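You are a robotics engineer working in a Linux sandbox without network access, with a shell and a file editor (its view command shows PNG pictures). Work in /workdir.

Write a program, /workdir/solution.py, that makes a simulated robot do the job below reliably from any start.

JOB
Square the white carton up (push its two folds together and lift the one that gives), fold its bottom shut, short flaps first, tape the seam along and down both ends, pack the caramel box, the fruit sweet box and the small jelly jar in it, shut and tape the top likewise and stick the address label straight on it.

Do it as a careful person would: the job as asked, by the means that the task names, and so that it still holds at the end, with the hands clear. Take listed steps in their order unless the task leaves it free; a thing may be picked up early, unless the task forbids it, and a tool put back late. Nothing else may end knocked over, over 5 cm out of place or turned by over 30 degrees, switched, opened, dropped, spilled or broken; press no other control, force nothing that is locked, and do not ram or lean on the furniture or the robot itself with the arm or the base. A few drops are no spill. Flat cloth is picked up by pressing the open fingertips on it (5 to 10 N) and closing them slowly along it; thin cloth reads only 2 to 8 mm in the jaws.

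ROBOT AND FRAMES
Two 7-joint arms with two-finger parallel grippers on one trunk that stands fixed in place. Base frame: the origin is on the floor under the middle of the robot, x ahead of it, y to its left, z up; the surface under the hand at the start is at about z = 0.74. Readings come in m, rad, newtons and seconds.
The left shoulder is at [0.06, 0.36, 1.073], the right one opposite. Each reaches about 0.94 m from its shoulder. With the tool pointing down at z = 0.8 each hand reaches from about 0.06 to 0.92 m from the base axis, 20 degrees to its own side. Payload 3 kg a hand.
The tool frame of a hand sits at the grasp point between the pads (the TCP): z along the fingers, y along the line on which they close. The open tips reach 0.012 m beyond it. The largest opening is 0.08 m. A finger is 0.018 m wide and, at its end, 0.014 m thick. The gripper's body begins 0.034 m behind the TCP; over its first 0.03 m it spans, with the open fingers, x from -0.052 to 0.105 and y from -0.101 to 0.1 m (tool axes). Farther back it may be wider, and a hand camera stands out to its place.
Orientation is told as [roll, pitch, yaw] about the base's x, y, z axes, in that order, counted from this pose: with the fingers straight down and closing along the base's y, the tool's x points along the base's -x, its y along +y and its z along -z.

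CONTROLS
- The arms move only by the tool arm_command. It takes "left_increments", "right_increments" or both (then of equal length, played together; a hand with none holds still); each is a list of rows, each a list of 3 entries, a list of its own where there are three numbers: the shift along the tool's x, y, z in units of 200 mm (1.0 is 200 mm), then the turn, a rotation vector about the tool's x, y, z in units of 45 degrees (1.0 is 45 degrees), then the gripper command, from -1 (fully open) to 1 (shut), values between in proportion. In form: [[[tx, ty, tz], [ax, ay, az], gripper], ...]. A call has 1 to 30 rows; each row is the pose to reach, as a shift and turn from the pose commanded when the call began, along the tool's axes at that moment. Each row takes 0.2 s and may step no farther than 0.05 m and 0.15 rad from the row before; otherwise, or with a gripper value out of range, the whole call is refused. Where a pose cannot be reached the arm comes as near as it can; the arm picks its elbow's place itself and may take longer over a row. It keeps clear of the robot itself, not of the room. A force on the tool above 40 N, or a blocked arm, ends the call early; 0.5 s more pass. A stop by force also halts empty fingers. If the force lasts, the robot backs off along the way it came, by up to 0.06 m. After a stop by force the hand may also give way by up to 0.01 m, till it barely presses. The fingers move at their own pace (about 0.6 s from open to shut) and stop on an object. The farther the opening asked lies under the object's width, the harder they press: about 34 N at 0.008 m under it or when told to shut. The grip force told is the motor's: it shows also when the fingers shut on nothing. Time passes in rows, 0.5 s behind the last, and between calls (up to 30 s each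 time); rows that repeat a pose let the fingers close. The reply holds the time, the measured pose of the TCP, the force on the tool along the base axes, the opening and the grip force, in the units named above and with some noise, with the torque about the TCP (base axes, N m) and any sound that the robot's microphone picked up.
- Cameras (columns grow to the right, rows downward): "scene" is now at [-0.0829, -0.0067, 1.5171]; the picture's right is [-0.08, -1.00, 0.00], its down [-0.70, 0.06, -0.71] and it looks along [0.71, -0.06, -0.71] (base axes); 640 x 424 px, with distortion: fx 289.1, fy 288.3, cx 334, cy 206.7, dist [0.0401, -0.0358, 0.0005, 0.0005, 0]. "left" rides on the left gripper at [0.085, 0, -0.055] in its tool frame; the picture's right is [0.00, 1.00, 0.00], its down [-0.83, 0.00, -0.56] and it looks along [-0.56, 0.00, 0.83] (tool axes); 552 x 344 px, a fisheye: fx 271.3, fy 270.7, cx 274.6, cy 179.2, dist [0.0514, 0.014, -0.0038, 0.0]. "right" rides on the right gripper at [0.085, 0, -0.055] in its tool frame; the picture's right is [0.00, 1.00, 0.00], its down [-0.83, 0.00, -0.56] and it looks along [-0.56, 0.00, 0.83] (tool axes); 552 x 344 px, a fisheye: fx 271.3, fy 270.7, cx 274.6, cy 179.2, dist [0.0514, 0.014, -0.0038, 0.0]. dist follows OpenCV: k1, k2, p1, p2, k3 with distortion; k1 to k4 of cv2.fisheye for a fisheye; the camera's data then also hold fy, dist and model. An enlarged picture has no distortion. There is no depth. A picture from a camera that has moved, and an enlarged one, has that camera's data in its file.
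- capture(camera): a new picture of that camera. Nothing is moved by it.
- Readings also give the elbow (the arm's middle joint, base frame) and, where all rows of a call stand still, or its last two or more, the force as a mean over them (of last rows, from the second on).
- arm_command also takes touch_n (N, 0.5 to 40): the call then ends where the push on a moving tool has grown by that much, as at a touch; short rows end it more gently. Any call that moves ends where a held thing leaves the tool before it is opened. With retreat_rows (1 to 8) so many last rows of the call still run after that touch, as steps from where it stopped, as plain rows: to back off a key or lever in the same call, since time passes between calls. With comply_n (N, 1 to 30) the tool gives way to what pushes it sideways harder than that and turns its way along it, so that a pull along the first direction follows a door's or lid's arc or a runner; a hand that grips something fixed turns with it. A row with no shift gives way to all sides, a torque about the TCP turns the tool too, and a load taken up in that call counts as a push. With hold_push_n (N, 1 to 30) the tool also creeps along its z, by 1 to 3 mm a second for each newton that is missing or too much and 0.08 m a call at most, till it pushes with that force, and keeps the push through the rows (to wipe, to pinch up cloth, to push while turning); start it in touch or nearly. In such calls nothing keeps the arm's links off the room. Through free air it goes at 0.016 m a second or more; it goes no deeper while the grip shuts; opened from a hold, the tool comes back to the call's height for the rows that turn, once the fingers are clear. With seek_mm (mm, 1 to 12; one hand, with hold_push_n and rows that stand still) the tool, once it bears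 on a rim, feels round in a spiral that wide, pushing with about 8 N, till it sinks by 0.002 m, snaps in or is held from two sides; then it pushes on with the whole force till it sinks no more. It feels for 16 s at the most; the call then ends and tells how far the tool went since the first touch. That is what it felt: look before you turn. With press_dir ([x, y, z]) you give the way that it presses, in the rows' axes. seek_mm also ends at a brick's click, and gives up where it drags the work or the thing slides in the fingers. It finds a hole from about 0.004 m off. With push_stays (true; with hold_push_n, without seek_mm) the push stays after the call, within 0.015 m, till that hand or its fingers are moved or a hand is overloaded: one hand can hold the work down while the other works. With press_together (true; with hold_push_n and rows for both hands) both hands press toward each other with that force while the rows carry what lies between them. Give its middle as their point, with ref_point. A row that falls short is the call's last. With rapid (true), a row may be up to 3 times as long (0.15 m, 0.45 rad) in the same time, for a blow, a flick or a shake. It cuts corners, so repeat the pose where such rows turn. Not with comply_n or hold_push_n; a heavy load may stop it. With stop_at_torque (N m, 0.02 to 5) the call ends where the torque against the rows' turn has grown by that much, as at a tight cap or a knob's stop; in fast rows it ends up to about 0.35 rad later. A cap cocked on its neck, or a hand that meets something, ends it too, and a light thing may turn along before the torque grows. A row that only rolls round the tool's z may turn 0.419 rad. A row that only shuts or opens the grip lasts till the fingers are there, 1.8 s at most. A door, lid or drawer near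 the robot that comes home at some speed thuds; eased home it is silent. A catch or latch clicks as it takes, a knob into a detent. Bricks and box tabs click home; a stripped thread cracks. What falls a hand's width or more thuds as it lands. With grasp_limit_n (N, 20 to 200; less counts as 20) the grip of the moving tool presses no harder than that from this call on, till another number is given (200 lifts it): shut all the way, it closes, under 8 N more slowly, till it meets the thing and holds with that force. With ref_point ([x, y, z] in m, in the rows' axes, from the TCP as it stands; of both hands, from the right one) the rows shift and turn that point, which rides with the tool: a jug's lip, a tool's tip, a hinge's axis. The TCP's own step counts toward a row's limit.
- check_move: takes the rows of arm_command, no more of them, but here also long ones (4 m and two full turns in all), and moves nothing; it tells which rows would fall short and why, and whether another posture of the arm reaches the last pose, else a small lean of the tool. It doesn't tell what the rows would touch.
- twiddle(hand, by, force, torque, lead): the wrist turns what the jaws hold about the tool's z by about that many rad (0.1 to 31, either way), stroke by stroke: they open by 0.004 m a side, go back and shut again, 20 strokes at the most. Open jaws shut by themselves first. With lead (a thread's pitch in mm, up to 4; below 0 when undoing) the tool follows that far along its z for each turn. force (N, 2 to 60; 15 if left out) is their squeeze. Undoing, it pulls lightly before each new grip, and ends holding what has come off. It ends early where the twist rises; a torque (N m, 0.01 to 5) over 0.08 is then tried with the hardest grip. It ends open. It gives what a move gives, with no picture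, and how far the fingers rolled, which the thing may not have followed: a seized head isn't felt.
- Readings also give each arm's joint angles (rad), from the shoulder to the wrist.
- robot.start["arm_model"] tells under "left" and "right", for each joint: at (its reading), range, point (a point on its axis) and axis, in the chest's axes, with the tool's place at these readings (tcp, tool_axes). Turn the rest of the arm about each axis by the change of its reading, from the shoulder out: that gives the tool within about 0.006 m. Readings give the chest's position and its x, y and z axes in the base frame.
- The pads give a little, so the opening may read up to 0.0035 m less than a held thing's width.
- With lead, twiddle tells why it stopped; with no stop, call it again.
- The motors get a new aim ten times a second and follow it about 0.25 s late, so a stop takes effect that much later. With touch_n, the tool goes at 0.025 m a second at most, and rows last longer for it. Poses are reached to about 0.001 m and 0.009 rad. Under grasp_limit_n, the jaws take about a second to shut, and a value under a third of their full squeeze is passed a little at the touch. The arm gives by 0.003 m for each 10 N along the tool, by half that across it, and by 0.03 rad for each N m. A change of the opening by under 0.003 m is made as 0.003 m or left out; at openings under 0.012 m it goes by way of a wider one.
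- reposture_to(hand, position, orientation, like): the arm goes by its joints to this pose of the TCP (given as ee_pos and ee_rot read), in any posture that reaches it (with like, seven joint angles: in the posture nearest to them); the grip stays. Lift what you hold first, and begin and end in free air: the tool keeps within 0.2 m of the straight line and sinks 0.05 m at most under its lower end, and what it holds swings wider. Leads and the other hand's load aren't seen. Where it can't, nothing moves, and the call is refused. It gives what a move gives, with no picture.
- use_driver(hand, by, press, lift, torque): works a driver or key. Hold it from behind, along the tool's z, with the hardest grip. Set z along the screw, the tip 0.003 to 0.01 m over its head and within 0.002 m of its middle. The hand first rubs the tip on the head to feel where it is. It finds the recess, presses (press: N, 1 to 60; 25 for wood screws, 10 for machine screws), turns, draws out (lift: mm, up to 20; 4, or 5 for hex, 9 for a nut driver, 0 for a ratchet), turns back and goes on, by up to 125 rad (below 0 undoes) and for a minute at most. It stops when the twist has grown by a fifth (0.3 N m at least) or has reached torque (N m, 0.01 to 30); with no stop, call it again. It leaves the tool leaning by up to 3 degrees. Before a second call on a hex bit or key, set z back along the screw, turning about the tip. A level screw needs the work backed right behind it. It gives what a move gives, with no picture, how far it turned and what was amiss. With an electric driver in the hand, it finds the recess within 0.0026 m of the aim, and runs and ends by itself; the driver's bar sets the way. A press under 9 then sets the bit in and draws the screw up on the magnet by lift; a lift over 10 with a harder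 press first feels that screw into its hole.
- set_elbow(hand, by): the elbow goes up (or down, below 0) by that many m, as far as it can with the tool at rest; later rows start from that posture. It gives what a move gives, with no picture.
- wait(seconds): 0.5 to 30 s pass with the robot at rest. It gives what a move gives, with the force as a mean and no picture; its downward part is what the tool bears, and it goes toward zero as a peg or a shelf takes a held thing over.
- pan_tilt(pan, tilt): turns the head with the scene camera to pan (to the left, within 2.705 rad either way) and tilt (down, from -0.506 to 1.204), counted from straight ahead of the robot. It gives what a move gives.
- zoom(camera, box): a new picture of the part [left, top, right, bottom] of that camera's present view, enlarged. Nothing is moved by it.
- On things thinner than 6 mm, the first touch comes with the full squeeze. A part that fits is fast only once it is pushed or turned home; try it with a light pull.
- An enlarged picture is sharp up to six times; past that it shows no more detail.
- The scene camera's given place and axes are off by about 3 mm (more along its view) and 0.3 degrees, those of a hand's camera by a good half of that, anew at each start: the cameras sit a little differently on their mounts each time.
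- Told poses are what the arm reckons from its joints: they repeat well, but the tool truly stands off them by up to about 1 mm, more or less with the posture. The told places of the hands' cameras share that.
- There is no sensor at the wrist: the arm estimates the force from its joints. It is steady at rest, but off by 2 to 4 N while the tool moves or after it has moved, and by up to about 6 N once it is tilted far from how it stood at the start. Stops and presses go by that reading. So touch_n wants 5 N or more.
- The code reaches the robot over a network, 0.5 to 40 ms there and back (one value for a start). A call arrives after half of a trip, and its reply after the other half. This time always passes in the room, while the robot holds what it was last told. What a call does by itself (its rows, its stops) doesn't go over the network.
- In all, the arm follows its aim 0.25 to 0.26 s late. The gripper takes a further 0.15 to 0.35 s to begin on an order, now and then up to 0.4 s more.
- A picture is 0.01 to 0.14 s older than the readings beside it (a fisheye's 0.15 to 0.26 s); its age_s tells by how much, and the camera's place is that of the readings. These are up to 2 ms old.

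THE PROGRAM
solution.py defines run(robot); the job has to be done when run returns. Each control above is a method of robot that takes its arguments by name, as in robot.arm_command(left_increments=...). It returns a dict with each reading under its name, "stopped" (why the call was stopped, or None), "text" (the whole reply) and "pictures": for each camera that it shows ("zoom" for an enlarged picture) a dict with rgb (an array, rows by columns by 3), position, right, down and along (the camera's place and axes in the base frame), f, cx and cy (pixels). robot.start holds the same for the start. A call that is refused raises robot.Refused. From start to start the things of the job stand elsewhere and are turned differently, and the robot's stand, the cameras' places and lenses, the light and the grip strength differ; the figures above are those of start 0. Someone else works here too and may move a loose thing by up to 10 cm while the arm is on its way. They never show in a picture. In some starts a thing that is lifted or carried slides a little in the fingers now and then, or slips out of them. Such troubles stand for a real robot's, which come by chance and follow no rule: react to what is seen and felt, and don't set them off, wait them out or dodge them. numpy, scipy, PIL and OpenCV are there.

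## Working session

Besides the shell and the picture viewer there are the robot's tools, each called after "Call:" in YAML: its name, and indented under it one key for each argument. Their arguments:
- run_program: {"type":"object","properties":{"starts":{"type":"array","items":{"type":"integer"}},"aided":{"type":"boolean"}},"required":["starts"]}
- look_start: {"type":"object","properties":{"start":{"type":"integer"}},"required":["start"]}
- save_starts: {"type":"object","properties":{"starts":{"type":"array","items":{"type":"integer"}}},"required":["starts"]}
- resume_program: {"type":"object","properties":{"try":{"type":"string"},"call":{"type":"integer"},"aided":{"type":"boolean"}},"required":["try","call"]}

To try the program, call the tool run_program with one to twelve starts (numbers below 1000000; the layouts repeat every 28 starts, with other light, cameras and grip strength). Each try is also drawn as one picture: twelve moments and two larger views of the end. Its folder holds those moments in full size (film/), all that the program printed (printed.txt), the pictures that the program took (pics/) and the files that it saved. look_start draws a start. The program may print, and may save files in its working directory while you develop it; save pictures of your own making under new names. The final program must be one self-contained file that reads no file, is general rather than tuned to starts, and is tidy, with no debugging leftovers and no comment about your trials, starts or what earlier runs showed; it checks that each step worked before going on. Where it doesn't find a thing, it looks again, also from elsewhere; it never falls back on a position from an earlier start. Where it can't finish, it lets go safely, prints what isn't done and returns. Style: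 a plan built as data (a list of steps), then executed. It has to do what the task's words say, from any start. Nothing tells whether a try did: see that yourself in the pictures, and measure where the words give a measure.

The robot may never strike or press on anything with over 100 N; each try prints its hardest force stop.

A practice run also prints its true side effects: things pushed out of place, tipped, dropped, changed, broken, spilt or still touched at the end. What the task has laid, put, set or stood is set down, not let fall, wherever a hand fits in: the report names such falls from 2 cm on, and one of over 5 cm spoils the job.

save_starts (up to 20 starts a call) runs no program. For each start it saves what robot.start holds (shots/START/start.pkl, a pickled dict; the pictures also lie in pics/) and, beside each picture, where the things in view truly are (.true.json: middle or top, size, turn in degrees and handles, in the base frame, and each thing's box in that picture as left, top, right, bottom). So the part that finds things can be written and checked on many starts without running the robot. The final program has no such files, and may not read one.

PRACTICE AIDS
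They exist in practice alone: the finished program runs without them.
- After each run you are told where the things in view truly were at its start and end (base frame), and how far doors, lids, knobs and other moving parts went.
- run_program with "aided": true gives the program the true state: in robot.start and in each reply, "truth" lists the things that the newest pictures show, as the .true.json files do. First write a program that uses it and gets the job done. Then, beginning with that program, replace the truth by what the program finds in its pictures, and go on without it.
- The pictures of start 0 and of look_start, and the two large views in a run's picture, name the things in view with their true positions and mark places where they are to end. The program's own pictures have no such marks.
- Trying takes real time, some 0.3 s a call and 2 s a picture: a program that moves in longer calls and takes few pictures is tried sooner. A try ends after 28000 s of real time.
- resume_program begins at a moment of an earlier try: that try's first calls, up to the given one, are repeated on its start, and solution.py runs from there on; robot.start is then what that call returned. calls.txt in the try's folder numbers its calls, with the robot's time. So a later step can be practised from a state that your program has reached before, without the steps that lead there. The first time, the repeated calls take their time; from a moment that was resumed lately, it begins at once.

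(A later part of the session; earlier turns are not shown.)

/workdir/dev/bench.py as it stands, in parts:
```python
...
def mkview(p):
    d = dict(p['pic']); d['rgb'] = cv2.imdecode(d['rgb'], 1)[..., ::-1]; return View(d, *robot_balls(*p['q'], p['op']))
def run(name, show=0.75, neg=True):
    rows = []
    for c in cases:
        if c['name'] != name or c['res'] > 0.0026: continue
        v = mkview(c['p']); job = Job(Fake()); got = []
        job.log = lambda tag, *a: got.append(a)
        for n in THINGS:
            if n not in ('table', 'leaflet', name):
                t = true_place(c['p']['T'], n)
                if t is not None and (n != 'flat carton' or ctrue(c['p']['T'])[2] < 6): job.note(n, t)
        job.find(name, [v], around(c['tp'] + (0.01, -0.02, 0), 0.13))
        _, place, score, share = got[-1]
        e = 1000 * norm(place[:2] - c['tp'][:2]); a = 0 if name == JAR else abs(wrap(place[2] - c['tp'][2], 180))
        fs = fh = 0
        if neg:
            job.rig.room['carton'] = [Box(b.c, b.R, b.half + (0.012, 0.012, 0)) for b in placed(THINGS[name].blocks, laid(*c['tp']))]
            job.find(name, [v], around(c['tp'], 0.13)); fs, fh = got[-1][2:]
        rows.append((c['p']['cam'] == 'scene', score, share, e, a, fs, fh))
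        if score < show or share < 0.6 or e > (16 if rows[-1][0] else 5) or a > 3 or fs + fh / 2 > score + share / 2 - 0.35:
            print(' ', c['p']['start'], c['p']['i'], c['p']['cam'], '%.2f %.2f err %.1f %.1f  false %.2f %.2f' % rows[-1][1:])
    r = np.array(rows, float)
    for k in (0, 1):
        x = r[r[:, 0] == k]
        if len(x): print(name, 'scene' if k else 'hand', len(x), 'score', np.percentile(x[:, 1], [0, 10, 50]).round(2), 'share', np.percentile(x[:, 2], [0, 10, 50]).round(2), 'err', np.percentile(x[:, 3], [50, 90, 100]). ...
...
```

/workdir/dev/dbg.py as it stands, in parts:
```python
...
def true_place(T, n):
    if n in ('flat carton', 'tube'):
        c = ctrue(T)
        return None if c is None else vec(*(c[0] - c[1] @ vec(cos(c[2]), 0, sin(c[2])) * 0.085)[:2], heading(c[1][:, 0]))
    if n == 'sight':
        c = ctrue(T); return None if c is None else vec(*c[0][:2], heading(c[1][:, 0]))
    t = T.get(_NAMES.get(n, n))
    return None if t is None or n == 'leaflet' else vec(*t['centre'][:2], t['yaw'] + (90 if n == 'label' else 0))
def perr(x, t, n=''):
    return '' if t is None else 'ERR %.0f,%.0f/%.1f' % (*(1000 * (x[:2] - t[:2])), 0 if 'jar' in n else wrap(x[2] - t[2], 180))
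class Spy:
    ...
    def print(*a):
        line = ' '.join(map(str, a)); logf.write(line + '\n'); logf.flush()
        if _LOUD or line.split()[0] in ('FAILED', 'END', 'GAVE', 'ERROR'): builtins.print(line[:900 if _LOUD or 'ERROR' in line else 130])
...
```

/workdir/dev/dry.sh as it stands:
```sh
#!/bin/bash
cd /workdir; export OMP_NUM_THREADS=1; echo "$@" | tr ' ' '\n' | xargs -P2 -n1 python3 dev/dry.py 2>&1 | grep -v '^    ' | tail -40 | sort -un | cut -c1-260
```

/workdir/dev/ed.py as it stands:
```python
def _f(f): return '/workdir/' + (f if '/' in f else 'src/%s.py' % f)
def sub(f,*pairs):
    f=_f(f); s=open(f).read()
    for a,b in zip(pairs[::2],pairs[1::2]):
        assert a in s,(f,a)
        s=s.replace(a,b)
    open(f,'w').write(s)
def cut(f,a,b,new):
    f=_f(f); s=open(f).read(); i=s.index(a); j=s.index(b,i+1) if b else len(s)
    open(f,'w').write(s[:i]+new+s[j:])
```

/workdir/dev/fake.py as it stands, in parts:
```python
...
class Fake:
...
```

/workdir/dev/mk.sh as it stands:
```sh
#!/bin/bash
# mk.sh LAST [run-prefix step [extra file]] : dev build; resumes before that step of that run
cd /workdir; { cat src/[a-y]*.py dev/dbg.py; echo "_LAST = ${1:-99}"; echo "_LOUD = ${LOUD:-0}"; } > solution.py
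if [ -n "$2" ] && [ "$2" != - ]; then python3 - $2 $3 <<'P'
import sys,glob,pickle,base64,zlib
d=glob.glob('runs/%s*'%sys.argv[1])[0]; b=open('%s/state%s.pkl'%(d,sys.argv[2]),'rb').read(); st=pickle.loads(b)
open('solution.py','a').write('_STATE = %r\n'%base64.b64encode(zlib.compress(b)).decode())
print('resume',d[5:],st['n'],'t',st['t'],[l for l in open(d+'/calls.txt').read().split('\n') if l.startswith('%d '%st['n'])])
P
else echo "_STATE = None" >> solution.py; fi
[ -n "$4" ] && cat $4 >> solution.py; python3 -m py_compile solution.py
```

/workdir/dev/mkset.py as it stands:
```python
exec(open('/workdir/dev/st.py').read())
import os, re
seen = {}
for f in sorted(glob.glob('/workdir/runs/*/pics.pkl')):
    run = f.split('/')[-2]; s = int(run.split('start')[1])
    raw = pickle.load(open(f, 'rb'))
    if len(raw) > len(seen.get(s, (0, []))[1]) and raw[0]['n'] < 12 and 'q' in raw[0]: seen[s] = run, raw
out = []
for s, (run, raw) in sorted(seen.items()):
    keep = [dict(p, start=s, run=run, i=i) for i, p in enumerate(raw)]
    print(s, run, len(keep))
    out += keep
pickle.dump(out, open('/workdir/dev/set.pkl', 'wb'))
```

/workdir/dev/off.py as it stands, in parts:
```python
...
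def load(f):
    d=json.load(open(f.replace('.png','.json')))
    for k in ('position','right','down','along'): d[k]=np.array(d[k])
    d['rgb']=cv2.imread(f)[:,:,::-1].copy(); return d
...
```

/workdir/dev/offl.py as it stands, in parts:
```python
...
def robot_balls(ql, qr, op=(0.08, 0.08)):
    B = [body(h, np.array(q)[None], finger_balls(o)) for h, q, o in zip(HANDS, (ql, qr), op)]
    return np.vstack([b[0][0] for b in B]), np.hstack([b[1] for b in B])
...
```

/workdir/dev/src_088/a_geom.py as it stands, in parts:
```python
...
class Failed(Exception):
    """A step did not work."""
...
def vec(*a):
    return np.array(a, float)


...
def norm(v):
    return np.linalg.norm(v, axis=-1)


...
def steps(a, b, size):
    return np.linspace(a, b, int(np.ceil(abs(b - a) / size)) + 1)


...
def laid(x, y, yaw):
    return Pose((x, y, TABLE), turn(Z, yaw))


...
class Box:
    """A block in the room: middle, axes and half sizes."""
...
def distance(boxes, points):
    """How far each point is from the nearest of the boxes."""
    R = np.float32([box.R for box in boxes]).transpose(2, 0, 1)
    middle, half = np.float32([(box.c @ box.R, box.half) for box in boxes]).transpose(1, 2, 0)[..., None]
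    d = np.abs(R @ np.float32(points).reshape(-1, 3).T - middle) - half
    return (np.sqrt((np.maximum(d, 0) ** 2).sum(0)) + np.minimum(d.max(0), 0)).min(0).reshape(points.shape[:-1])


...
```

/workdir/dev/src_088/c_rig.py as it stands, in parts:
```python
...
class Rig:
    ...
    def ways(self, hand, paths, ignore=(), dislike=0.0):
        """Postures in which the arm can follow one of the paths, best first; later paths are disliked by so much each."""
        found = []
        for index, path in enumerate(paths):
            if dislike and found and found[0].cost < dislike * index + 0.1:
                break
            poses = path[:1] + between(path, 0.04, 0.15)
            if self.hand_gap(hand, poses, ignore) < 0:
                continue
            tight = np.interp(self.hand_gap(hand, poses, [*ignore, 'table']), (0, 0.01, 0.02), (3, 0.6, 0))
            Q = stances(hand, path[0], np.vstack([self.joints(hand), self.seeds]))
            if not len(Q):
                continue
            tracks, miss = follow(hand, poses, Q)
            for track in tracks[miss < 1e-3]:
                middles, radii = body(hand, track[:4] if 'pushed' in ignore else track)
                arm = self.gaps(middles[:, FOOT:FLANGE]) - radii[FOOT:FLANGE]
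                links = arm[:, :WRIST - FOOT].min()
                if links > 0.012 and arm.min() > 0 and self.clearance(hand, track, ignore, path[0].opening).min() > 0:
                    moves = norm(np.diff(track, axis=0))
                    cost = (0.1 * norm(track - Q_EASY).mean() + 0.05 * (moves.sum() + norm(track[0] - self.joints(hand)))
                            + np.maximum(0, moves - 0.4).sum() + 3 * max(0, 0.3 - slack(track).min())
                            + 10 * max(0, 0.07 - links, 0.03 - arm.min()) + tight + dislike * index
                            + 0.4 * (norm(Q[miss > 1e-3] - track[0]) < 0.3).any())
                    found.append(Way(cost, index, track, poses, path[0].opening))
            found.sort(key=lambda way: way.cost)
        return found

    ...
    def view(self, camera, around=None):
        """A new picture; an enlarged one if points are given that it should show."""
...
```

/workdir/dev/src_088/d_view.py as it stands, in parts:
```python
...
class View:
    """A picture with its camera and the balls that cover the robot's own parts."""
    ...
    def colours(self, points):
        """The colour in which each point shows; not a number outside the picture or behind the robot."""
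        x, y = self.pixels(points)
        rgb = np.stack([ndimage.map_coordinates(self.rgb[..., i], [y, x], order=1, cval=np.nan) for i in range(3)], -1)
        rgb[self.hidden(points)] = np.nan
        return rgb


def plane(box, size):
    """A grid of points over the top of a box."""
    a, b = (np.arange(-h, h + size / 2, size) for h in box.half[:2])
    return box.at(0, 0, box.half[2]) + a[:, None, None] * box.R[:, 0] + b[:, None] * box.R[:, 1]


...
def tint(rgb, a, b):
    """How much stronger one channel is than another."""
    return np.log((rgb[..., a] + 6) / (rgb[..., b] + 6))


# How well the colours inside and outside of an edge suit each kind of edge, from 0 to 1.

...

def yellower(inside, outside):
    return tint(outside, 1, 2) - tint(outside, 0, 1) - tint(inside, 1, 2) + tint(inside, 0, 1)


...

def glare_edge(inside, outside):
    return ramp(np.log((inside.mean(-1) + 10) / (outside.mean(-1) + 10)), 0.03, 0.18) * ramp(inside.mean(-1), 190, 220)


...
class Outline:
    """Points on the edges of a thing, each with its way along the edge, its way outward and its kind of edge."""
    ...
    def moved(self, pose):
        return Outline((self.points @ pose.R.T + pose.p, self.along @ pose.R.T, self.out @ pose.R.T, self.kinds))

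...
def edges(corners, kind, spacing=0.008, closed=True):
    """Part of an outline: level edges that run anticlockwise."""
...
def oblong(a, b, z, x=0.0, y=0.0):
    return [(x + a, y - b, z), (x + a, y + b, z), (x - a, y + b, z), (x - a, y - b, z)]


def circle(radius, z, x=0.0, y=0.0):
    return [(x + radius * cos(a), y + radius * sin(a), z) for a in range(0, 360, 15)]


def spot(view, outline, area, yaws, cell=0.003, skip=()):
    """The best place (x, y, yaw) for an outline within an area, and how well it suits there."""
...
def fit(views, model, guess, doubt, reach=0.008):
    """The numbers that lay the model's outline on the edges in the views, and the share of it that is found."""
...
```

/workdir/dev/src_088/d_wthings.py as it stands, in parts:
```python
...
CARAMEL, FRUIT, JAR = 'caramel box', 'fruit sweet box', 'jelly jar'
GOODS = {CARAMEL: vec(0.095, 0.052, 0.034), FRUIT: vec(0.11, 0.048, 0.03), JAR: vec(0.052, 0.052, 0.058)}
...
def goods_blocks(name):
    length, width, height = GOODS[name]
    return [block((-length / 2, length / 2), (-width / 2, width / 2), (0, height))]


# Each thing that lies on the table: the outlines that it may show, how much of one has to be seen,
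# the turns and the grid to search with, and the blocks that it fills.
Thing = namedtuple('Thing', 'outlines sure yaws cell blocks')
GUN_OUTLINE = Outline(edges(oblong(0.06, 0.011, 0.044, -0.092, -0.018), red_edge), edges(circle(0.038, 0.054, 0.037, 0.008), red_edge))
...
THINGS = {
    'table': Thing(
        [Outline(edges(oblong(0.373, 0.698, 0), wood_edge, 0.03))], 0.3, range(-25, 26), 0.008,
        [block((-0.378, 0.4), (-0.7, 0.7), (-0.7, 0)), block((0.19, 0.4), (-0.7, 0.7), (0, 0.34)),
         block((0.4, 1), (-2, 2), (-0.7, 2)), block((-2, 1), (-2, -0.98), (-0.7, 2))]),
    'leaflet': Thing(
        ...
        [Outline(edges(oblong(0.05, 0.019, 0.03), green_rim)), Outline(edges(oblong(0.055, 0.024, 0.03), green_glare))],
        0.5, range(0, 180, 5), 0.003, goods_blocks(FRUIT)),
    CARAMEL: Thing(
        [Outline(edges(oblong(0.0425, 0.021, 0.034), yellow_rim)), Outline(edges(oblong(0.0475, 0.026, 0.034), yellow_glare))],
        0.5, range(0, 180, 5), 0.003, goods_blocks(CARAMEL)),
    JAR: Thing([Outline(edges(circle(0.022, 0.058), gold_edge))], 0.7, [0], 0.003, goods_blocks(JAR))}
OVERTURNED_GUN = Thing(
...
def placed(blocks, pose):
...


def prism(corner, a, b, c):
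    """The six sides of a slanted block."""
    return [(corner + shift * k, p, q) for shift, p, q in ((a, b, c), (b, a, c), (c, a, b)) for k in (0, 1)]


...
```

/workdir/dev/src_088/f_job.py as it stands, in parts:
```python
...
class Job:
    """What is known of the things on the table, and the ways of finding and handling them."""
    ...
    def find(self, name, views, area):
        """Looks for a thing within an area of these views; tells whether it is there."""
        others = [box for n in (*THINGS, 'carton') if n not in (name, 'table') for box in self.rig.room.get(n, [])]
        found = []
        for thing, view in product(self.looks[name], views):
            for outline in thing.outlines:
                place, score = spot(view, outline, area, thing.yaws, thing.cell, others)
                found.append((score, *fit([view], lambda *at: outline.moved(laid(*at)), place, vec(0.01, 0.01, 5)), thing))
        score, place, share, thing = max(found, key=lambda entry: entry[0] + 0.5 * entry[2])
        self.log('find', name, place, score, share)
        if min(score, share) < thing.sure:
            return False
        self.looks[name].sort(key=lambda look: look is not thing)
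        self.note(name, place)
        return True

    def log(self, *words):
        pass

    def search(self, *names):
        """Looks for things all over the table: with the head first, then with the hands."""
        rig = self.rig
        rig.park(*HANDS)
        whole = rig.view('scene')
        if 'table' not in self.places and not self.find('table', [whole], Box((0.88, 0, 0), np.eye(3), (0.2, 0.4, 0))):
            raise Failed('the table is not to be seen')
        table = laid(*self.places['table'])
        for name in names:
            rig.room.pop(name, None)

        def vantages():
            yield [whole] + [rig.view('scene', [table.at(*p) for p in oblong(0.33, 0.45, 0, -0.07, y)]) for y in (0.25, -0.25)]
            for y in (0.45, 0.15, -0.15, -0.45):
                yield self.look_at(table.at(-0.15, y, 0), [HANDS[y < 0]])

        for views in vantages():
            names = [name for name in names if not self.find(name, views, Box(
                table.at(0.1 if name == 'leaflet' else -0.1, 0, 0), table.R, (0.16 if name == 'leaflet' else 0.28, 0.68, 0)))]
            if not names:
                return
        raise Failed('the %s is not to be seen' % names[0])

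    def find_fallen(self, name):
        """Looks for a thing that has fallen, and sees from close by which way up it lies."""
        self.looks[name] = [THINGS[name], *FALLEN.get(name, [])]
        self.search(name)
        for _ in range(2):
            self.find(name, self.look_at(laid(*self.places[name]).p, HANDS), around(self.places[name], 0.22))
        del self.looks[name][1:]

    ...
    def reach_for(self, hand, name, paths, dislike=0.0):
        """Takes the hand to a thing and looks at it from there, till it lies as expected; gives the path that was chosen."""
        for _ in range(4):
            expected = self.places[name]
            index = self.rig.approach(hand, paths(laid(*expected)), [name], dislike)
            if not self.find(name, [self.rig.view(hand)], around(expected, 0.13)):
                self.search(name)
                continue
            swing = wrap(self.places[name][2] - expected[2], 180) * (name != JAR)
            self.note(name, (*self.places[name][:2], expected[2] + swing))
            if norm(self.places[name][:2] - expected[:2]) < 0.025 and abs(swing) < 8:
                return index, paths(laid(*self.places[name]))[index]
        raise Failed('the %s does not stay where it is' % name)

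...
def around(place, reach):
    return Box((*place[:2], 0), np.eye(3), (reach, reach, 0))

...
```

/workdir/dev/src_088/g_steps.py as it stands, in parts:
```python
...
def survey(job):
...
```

```bash
cd /workdir && export OMP_NUM_THREADS=1 && python3 dev/mkset.py >/dev/null && python3 dev/cases.py | head -1 && cat > /tmp/c2.py <<'EOF'
exec(open('/workdir/dev/bench.py').read().split('def run(')[0])
def sides(view, box):
    feet = plane(Box(box.c - Z * box.half[2], box.R, box.half * (0.8, 0.8, 0)), 0.003)
    top = box.c[2] + 0.95 * box.half[2]
    s = distance([box], view.eye + (feet - view.eye) * (top - view.eye[2]) / (feet[..., 2:] - view.eye[2])) > 0.002
    return view.colours(feet[s])
for name in GOODS:
    rows = []
    for c in cases:
        if c['name'] != name: continue
        v = mkview(c['p']); job = Job(Fake())
        if not job.find(name, [v], around(c['tp'], 0.02)): print('miss', name, c['p']['start'], c['p']['cam'], round(c['res'], 4)); continue
        rgb = sides(v, job.rig.room[name][0])
        rows.append((len(rgb), np.mean(tint(rgb, 1, 0) > 0.1), np.mean(tint(rgb, 1, 2) - tint(rgb, 0, 1) > 0.25) , np.mean((tint(rgb, 1, 2) > 0.6) & (tint(rgb, 0, 1) > 0.1)), c['p']['start'], c['res']))
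    r = np.array(rows); print(name, len(r)); print(np.percentile(r[:, :4], [0, 2, 10, 50, 90, 100], axis=0).round(2).T)
    k = 1 if name == FRUIT else 3
    print(r[np.argsort(r[:, k])[:6]][:, [4, 5, k]].round(4).tolist())
EOF
python3 /tmp/c2.py 2>&1 | grep -v "^miss.*0.00[3-9]"
```

```text
numpy/_core/fromnumeric.py:3860: RuntimeWarning: Mean of empty slice.
  return _methods._mean(a, axis=axis, dtype=dtype,
numpy/_core/_methods.py:144: RuntimeWarning: invalid value encountered in scalar divide
  ret = ret.dtype.type(ret / rcount)
caramel box 151
[[  0.   0.   0. 130. 234. 364.]
 [ nan  nan  nan  nan  nan  nan]
 [ nan  nan  nan  nan  nan  nan]
 [ nan  nan  nan  nan  nan  nan]]
[[19.0, 0.0037, 0.0], [19.0, 0.0016, 0.0], [53.0, 0.0016, 0.0], [53.0, 0.0037, 0.0], [51.0, 0.0036, 0.0602], [51.0, 0.0017, 0.0605]]
miss fruit sweet box 56 scene 0.0018
fruit sweet box 96
[[  0.   0.   0. 187. 273. 360.]
 [ nan  nan  nan  nan  nan  nan]
 [ nan  nan  nan  nan  nan  nan]
 [ nan  nan  nan  nan  nan  nan]]
[[37.0, 0.0019, 0.0], [40.0, 0.0038, 0.0], [19.0, 0.0042, 0.0], [11.0, 0.0041, 0.0], [9.0, 0.0018, 0.0], [58.0, 0.0038, 0.0]]
miss jelly jar 57 scene 0.0017
jelly jar 120
[[165.   174.18 195.   225.   225.   225.  ]
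 [  0.     0.     0.     0.     0.     0.  ]
 [  0.     0.     0.     0.4    0.66   0.84]
 [  0.     0.     0.01   0.48   0.74   0.89]]
[[8.0, 0.0019, 0.0], [8.0, 0.0036, 0.0], [40.0, 0.0039, 0.0], [64.0, 0.0039, 0.0], [49.0, 0.0045, 0.0], [45.0, 0.0042, 0.0]]Traceback (most recent call last):
  File "/workdir/dev/cases.py", line 18, in <module>
    o = THINGS[n].outline.moved(laid(*tp))
        ^^^^^^^^^^^^^^^^^
AttributeError: 'Thing' object has no attribute 'outline'. Did you mean: 'outlines'?
```

```bash
cd /workdir && export OMP_NUM_THREADS=1 && sed -i 's/THINGS\[n\].outline.moved/THINGS[n].outlines[0].moved/' dev/cases.py && python3 dev/cases.py | head -1 | cut -c1-300 && cat > /tmp/c2.py <<'EOF'
exec(open('/workdir/dev/bench.py').read().split('def run(')[0])
def sides(view, box):
    pts = np.vstack([edges(oblong(*(box.half[:2] - 0.002), z * box.half[2]), None, 0.004)[0] for z in (-0.8, -0.4, 0, 0.4, 0.8)])
    return view.colours(box.c + pts @ box.R.T)
def shares(rgb): return np.mean(tint(rgb, 1, 0) > 0.05), np.mean((tint(rgb, 1, 2) - tint(rgb, 0, 1) > 0.2) & (tint(rgb, 0, 1) > 0.05))
for name in (CARAMEL, FRUIT):
    rows = []
    for c in cases:
        if c['name'] != name: continue
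        v = mkview(c['p']); job = Job(Fake())
        if not job.find(name, [v], around(c['tp'], 0.02)): print('miss', name, c['p']['start'], c['p']['cam'], round(c['res'], 4)); continue
        rows.append((*shares(sides(v, job.rig.room[name][0])), *shares(sides(v, placed(goods_blocks(name), laid(*(c['tp'] + (0.09, 0.09, 0))))[0])), c['p']['start'], c['res']))
    r = np.array(rows); print(name, len(r)); print(np.percentile(r[:, :4], [0, 2, 10, 50, 90, 100], axis=0).round(2).T)
    k = 0 if name == FRUIT else 1
    print(r[np.argsort(r[:, k] - r[:, 1 - k])[:10]][:, [4, 5, 0, 1]].round(4).tolist())
EOF
python3 /tmp/c2.py 2>&1 | grep -v "^miss.*0.00[3-9]"
```

```text
Counter({('caramel box', True): 146, ('tape gun', False): 143, ('flat carton', True): 121, ('jelly jar', True): 105, ('fruit sweet box', True): 99, ('label', True): 98, ('tape gun', True): 87, ('caramel box', False): 73, ('jelly jar', False): 44, ('fruit sweet box', False): 37, ('label', False): 37,
caramel box 210
[[0.   0.   0.   0.   0.   0.05]
 [0.   0.16 0.18 0.4  0.63 0.85]
 [0.   0.   0.   0.   0.09 0.53]
 [0.   0.   0.   0.   0.01 0.22]]
[[19.0, 0.0037, 0.0, 0.0029], [53.0, 0.0037, 0.0, 0.0143], [51.0, 0.0036, 0.0086, 0.1543], [52.0, 0.0008, 0.0, 0.1543], [10.0, 0.0008, 0.0057, 0.1657], [52.0, 0.0008, 0.0, 0.16], [52.0, 0.0008, 0.0, 0.16], [52.0, 0.0008, 0.0, 0.16], [55.0, 0.0008, 0.0, 0.1629], [40.0, 0.0015, 0.0, 0.1629]]
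fruit sweet box 120
[[0.   0.03 0.2  0.49 0.75 0.94]
 [0.   0.   0.   0.   0.05 0.13]
 [0.   0.   0.   0.   0.01 0.03]
 [0.   0.   0.   0.   0.   0.31]]
[[19.0, 0.0042, 0.0054, 0.1324], [11.0, 0.0041, 0.0189, 0.0919], [40.0, 0.0038, 0.0, 0.0568], [58.0, 0.0038, 0.0514, 0.0784], [8.0, 0.0034, 0.0703, 0.0162], [11.0, 0.0017, 0.1297, 0.073], [49.0, 0.004, 0.1568, 0.0946], [40.0, 0.0018, 0.0946, 0.0162], [56.0, 0.0018, 0.1865, 0.0297], [55.0, 0.0041, 0.1676, 0.0054]]
```

```bash
cd /workdir && export OMP_NUM_THREADS=1 && cat > /tmp/e.py <<'EOF'
exec(open('/workdir/dev/ed.py').read())
sub('d_view', '''# How well the colours inside''', '''def green(rgb):
    return 1.0 * (tint(rgb, 1, 0) > 0.05)


def ochre(rgb):
    return (tint(rgb, 1, 2) - tint(rgb, 0, 1) > 0.2) * (tint(rgb, 0, 1) > 0.05) - green(rgb)


def yellower(inside, outside):
    return tint(outside, 1, 2) - tint(outside, 0, 1) - tint(inside, 1, 2) + tint(inside, 0, 1)


def greener(inside, outside):
    return tint(outside, 1, 0) - tint(inside, 1, 0)


# How well the colours inside''')
s = open('/workdir/src/d_view.py').read()
a = s.rindex('def yellower'); b = s.index('def glare_edge')
open('/workdir/src/d_view.py', 'w').write(s[:a] + s[b:])
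sub('d_wthings', """# the turns and the grid to search with, and the blocks that it fills.
Thing = namedtuple('Thing', 'outlines sure yaws cell blocks')""", """# the turns and the grid to search with, the blocks that it fills, and the paint that tells it from others.
Thing = namedtuple('Thing', 'outlines sure yaws cell blocks paint', defaults=[None])""",
 "goods_blocks(FRUIT))", "goods_blocks(FRUIT), green)", "goods_blocks(CARAMEL))", "goods_blocks(CARAMEL), ochre)",
 "def prism(", '''def match(view, thing, outline, area, skip):
    """How well the outline suits at the best place that shows the thing's paint, that place, and the share of it found there."""
    for _ in range(3):
        place, score = spot(view, outline, area, thing.yaws, thing.cell, skip)
        place, share = fit([view], lambda *at: outline.moved(laid(*at)), place, vec(0.01, 0.01, 5))
        box = placed(thing.blocks, laid(*place))[0]
        sides = np.vstack([edges(oblong(*(box.half[:2] - 0.002), z * box.half[2]), None, 0.004)[0] for z in steps(-0.8, 0.8, 0.4)])
        if not thing.paint or thing.paint(view.colours(box.c + sides @ box.R.T)).mean() > 0.04:
            return score, place, share
        skip = [*skip, box]
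    return 0, place, 0


def prism(''')
cut('f_job', "        found = []\n        for thing, view", "        self.log('find', name", '''        found = [(*match(view, thing, outline, area, others), thing)
                 for view in views for thing in self.looks[name] for outline in thing.outlines]
        score, place, share, thing = max(found, key=lambda entry: entry[0] + 0.5 * entry[2])
''')
sub('f_job', '''    def search(self, *names):
        """Looks for things all over the table: with the head first, then with the hands."""''', '''    def search(self, *names, closely=False):
        """Looks for things all over the table: with the head, and then or instead closely with the hands."""''',
'''            yield [whole] + [rig''', '''            if not closely:
                yield [whole] + [rig''',
'''        for _ in range(4):
            expected = self.places[name]''', '''        for tried in range(4):
            expected = self.places[name]''',
'''                self.search(name)
                continue''', '''                self.search(name, closely=tried % 2)
                continue''')
EOF
python3 /tmp/e.py; python3 dev/bench.py c f; cat > dev/bsurvey.py <<'EOF'
exec(open('/workdir/dev/st.py').read())
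S = pickle.load(open('/workdir/dev/set.pkl', 'rb'))
def mkview(p):
    d = dict(p['pic']); d['rgb'] = cv2.imdecode(d['rgb'], 1)[..., ::-1]; return View(d, *robot_balls(*p['q'], p['op']))
for s in sorted({p['start'] for p in S})[int(sys.argv[1])::2]:
    P = [p for p in S if p['start'] == s][:3]; V = [mkview(p) for p in P]
    job = Job(Fake()); job.rig.park = lambda *a: None; job.rig.view = lambda *a: V.pop(0)
    def no(*a): raise Failed('hands needed')
    job.look_at = no; got = {}
    job.log = lambda tag, n, place, score, share: got.__setitem__(n, (place, score, share))
    try: survey(job)
    except Failed as e: print(s, e, [n for n in THINGS if n not in job.places])
    for n, (place, score, share) in got.items():
        t = true_place(P[2]['T'], n) if n != 'table' else None
        if t is not None and (norm(place[:2] - t[:2]) > 0.022 or score < 0.55): print(s, n, perr(place, t, n), '%.2f %.2f' % (score, share))
EOF
(python3 dev/bsurvey.py 0 & python3 dev/bsurvey.py 1; wait)
```

```text
  4 1 scene 0.98 0.97 err 19.3 0.0  false 0.11 0.47
  10 47 left 0.73 0.59 err 5.5 0.5  false 0.00 0.00
  12 1 scene 0.81 0.59 err 5.4 3.2  false 0.00 0.00
  12 7 scene 0.80 0.72 err 7.2 3.3  false 0.00 0.00
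  40 45 left 0.88 0.92 err 9.5 0.1  false 0.00 0.25
  40 49 left 0.91 0.97 err 9.1 0.1  false 0.02 0.14
  40 53 left 0.87 0.94 err 12.9 0.4  false 0.01 0.19
  40 57 left 0.90 1.00 err 11.2 0.2  false 0.02 0.17
  40 61 left 0.85 0.89 err 12.1 0.2  false 0.01 0.22
  40 65 left 0.84 0.94 err 12.6 0.3  false 0.00 0.19
  40 69 left 0.90 1.00 err 10.8 0.1  false 0.03 0.22
  40 73 left 0.90 0.97 err 11.7 0.0  false 0.01 0.28
  40 77 left 0.86 0.94 err 7.6 0.4  false 0.02 0.22
  40 81 left 0.88 0.94 err 13.4 0.2  false 0.01 0.14
  40 85 left 0.90 1.00 err 9.8 0.2  false 0.00 0.00
  40 89 left 0.87 0.84 err 8.1 0.6  false 0.00 0.11
  41 1 scene 0.53 0.89 err 11.3 0.0  false 0.14 0.12
  55 43 left 0.62 0.75 err 1.8 0.3  false 0.49 0.53
  59 1 scene 0.82 0.53 err 6.2 0.5  false 0.00 0.00
  62 40 left 0.69 0.59 err 3.8 0.2  false 0.00 0.00
caramel box hand 73 score [0.62 0.85 0.93] share [0.59 0.89 1.  ] err [ 2.1  9.8 13.4] false [0.   0.12 0.49] [0.   0.25 0.53]
caramel box scene 73 score [0.53 0.78 0.9 ] share [0.53 0.72 0.97] err [ 8.2 13.6 19.3] false [0.   0.14 0.38] [0.   0.24 0.47]
  8 1 scene 0.58 0.78 err 5.5 0.8  false 0.02 0.09
  11 1 scene 0.59 0.74 err 3.6 0.0  false 0.00 0.00
  19 1 scene 0.61 0.80 err 7.3 1.5  false 0.01 0.05
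  40 1 scene 0.57 0.85 err 11.4 0.2  false 0.00 0.00
  56 1 scene 0.87 0.53 err 6.8 0.8  false 0.00 0.00
  66 1 scene 0.72 0.94 err 17.5 0.0  false 0.01 0.07
fruit sweet box hand 37 score [0.74 0.92 0.95] share [0.79 1.   1.  ] err [1.9 3.9 4.3] false [0.   0.04 0.11] [0.   0.07 0.25]
fruit sweet box scene 50 score [0.57 0.68 0.83] share [0.53 0.7  0.91] err [ 6.5 12.2 17.5] false [0.   0.04 0.32] [0.   0.13 0.68]
19 fruit sweet box ERR -7,-2/0.6 0.54 0.85
57 jelly jar ERR -42,-33/0.0 0.93 0.79
41 caramel box ERR 11,4/0.2 0.53 0.89
```

```bash
cd /workdir && export OMP_NUM_THREADS=1 && cat > /tmp/e.py <<'EOF'
exec(open('/workdir/dev/ed.py').read())
sub('d_wthings', "JAR: Thing([Outline(edges(circle(0.022, 0.058), gold_edge))], 0.7, [0], 0.003, goods_blocks(JAR))}",
 "JAR: Thing([Outline(edges(circle(0.022, 0.058), kind)) for kind in (gold_edge, white_edge)], 0.7, [0], 0.003, goods_blocks(JAR), ochre)}")
s = open('/workdir/dev/bench.py').read()
s = s.replace("if c['name'] != name or c['res'] > 0.0026: continue", "if c['name'] != name or c['res'] > 0.0026 or (c['p']['start'] == 40 and c['p']['i'] > 44): continue")
open('/workdir/dev/bench.py', 'w').write(s)
EOF
python3 /tmp/e.py; python3 dev/bench.py j; (python3 dev/bsurvey.py 0 & python3 dev/bsurvey.py 1; wait)
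```

```text
  19 56 left 0.96 1.00 err 5.0 0.0  false 0.88 0.54
  45 53 left 1.00 1.00 err 5.6 0.0  false 0.07 0.33
  58 54 left 1.00 1.00 err 5.1 0.0  false 0.00 0.00
  69 48 left 0.89 1.00 err 5.3 0.0  false 0.49 0.46
jelly jar hand 44 score [0.75 0.96 1.  ] share [0.75 1.   1.  ] err [2.9 4.9 5.6] false [0.05 0.57 0.88] [0.15 0.58 0.71]
jelly jar scene 55 score [0.77 0.98 1.  ] share [0.92 1.   1.  ] err [ 7.3 12.1 15.8] false [0.15 0.48 0.53] [0.46 0.78 0.92]
19 fruit sweet box ERR -7,-2/0.6 0.54 0.85
41 caramel box ERR 11,4/0.2 0.53 0.89
```

```bash
cd /workdir && export OMP_NUM_THREADS=1 && cat > /tmp/e.py <<'EOF'
exec(open('/workdir/dev/ed.py').read())
sub('f_job', """        others = [box for n in (*THINGS, 'carton') if n not in (name, 'table') for box in self.rig.room.get(n, [])]
""", """        under = ('table', 'flat carton') if name in GOODS else ('table',)
        others = [box for n in (*THINGS, 'carton') if n not in (name, *under) for box in self.rig.room.get(n, [])]
""")
EOF
python3 /tmp/e.py; (python3 dev/bsurvey.py 0 & python3 dev/bsurvey.py 1; wait); LAST=4 dev/dry.sh 3 2>&1 | tail -3 | cut -c1-200; dev/mk.sh 99
```

```text
19 fruit sweet box ERR -7,-2/0.6 0.54 0.85
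41 caramel box ERR 11,4/0.2 0.53 0.89
3 (choose wh 18s) J C F #85 19rad 25deg 25s
```

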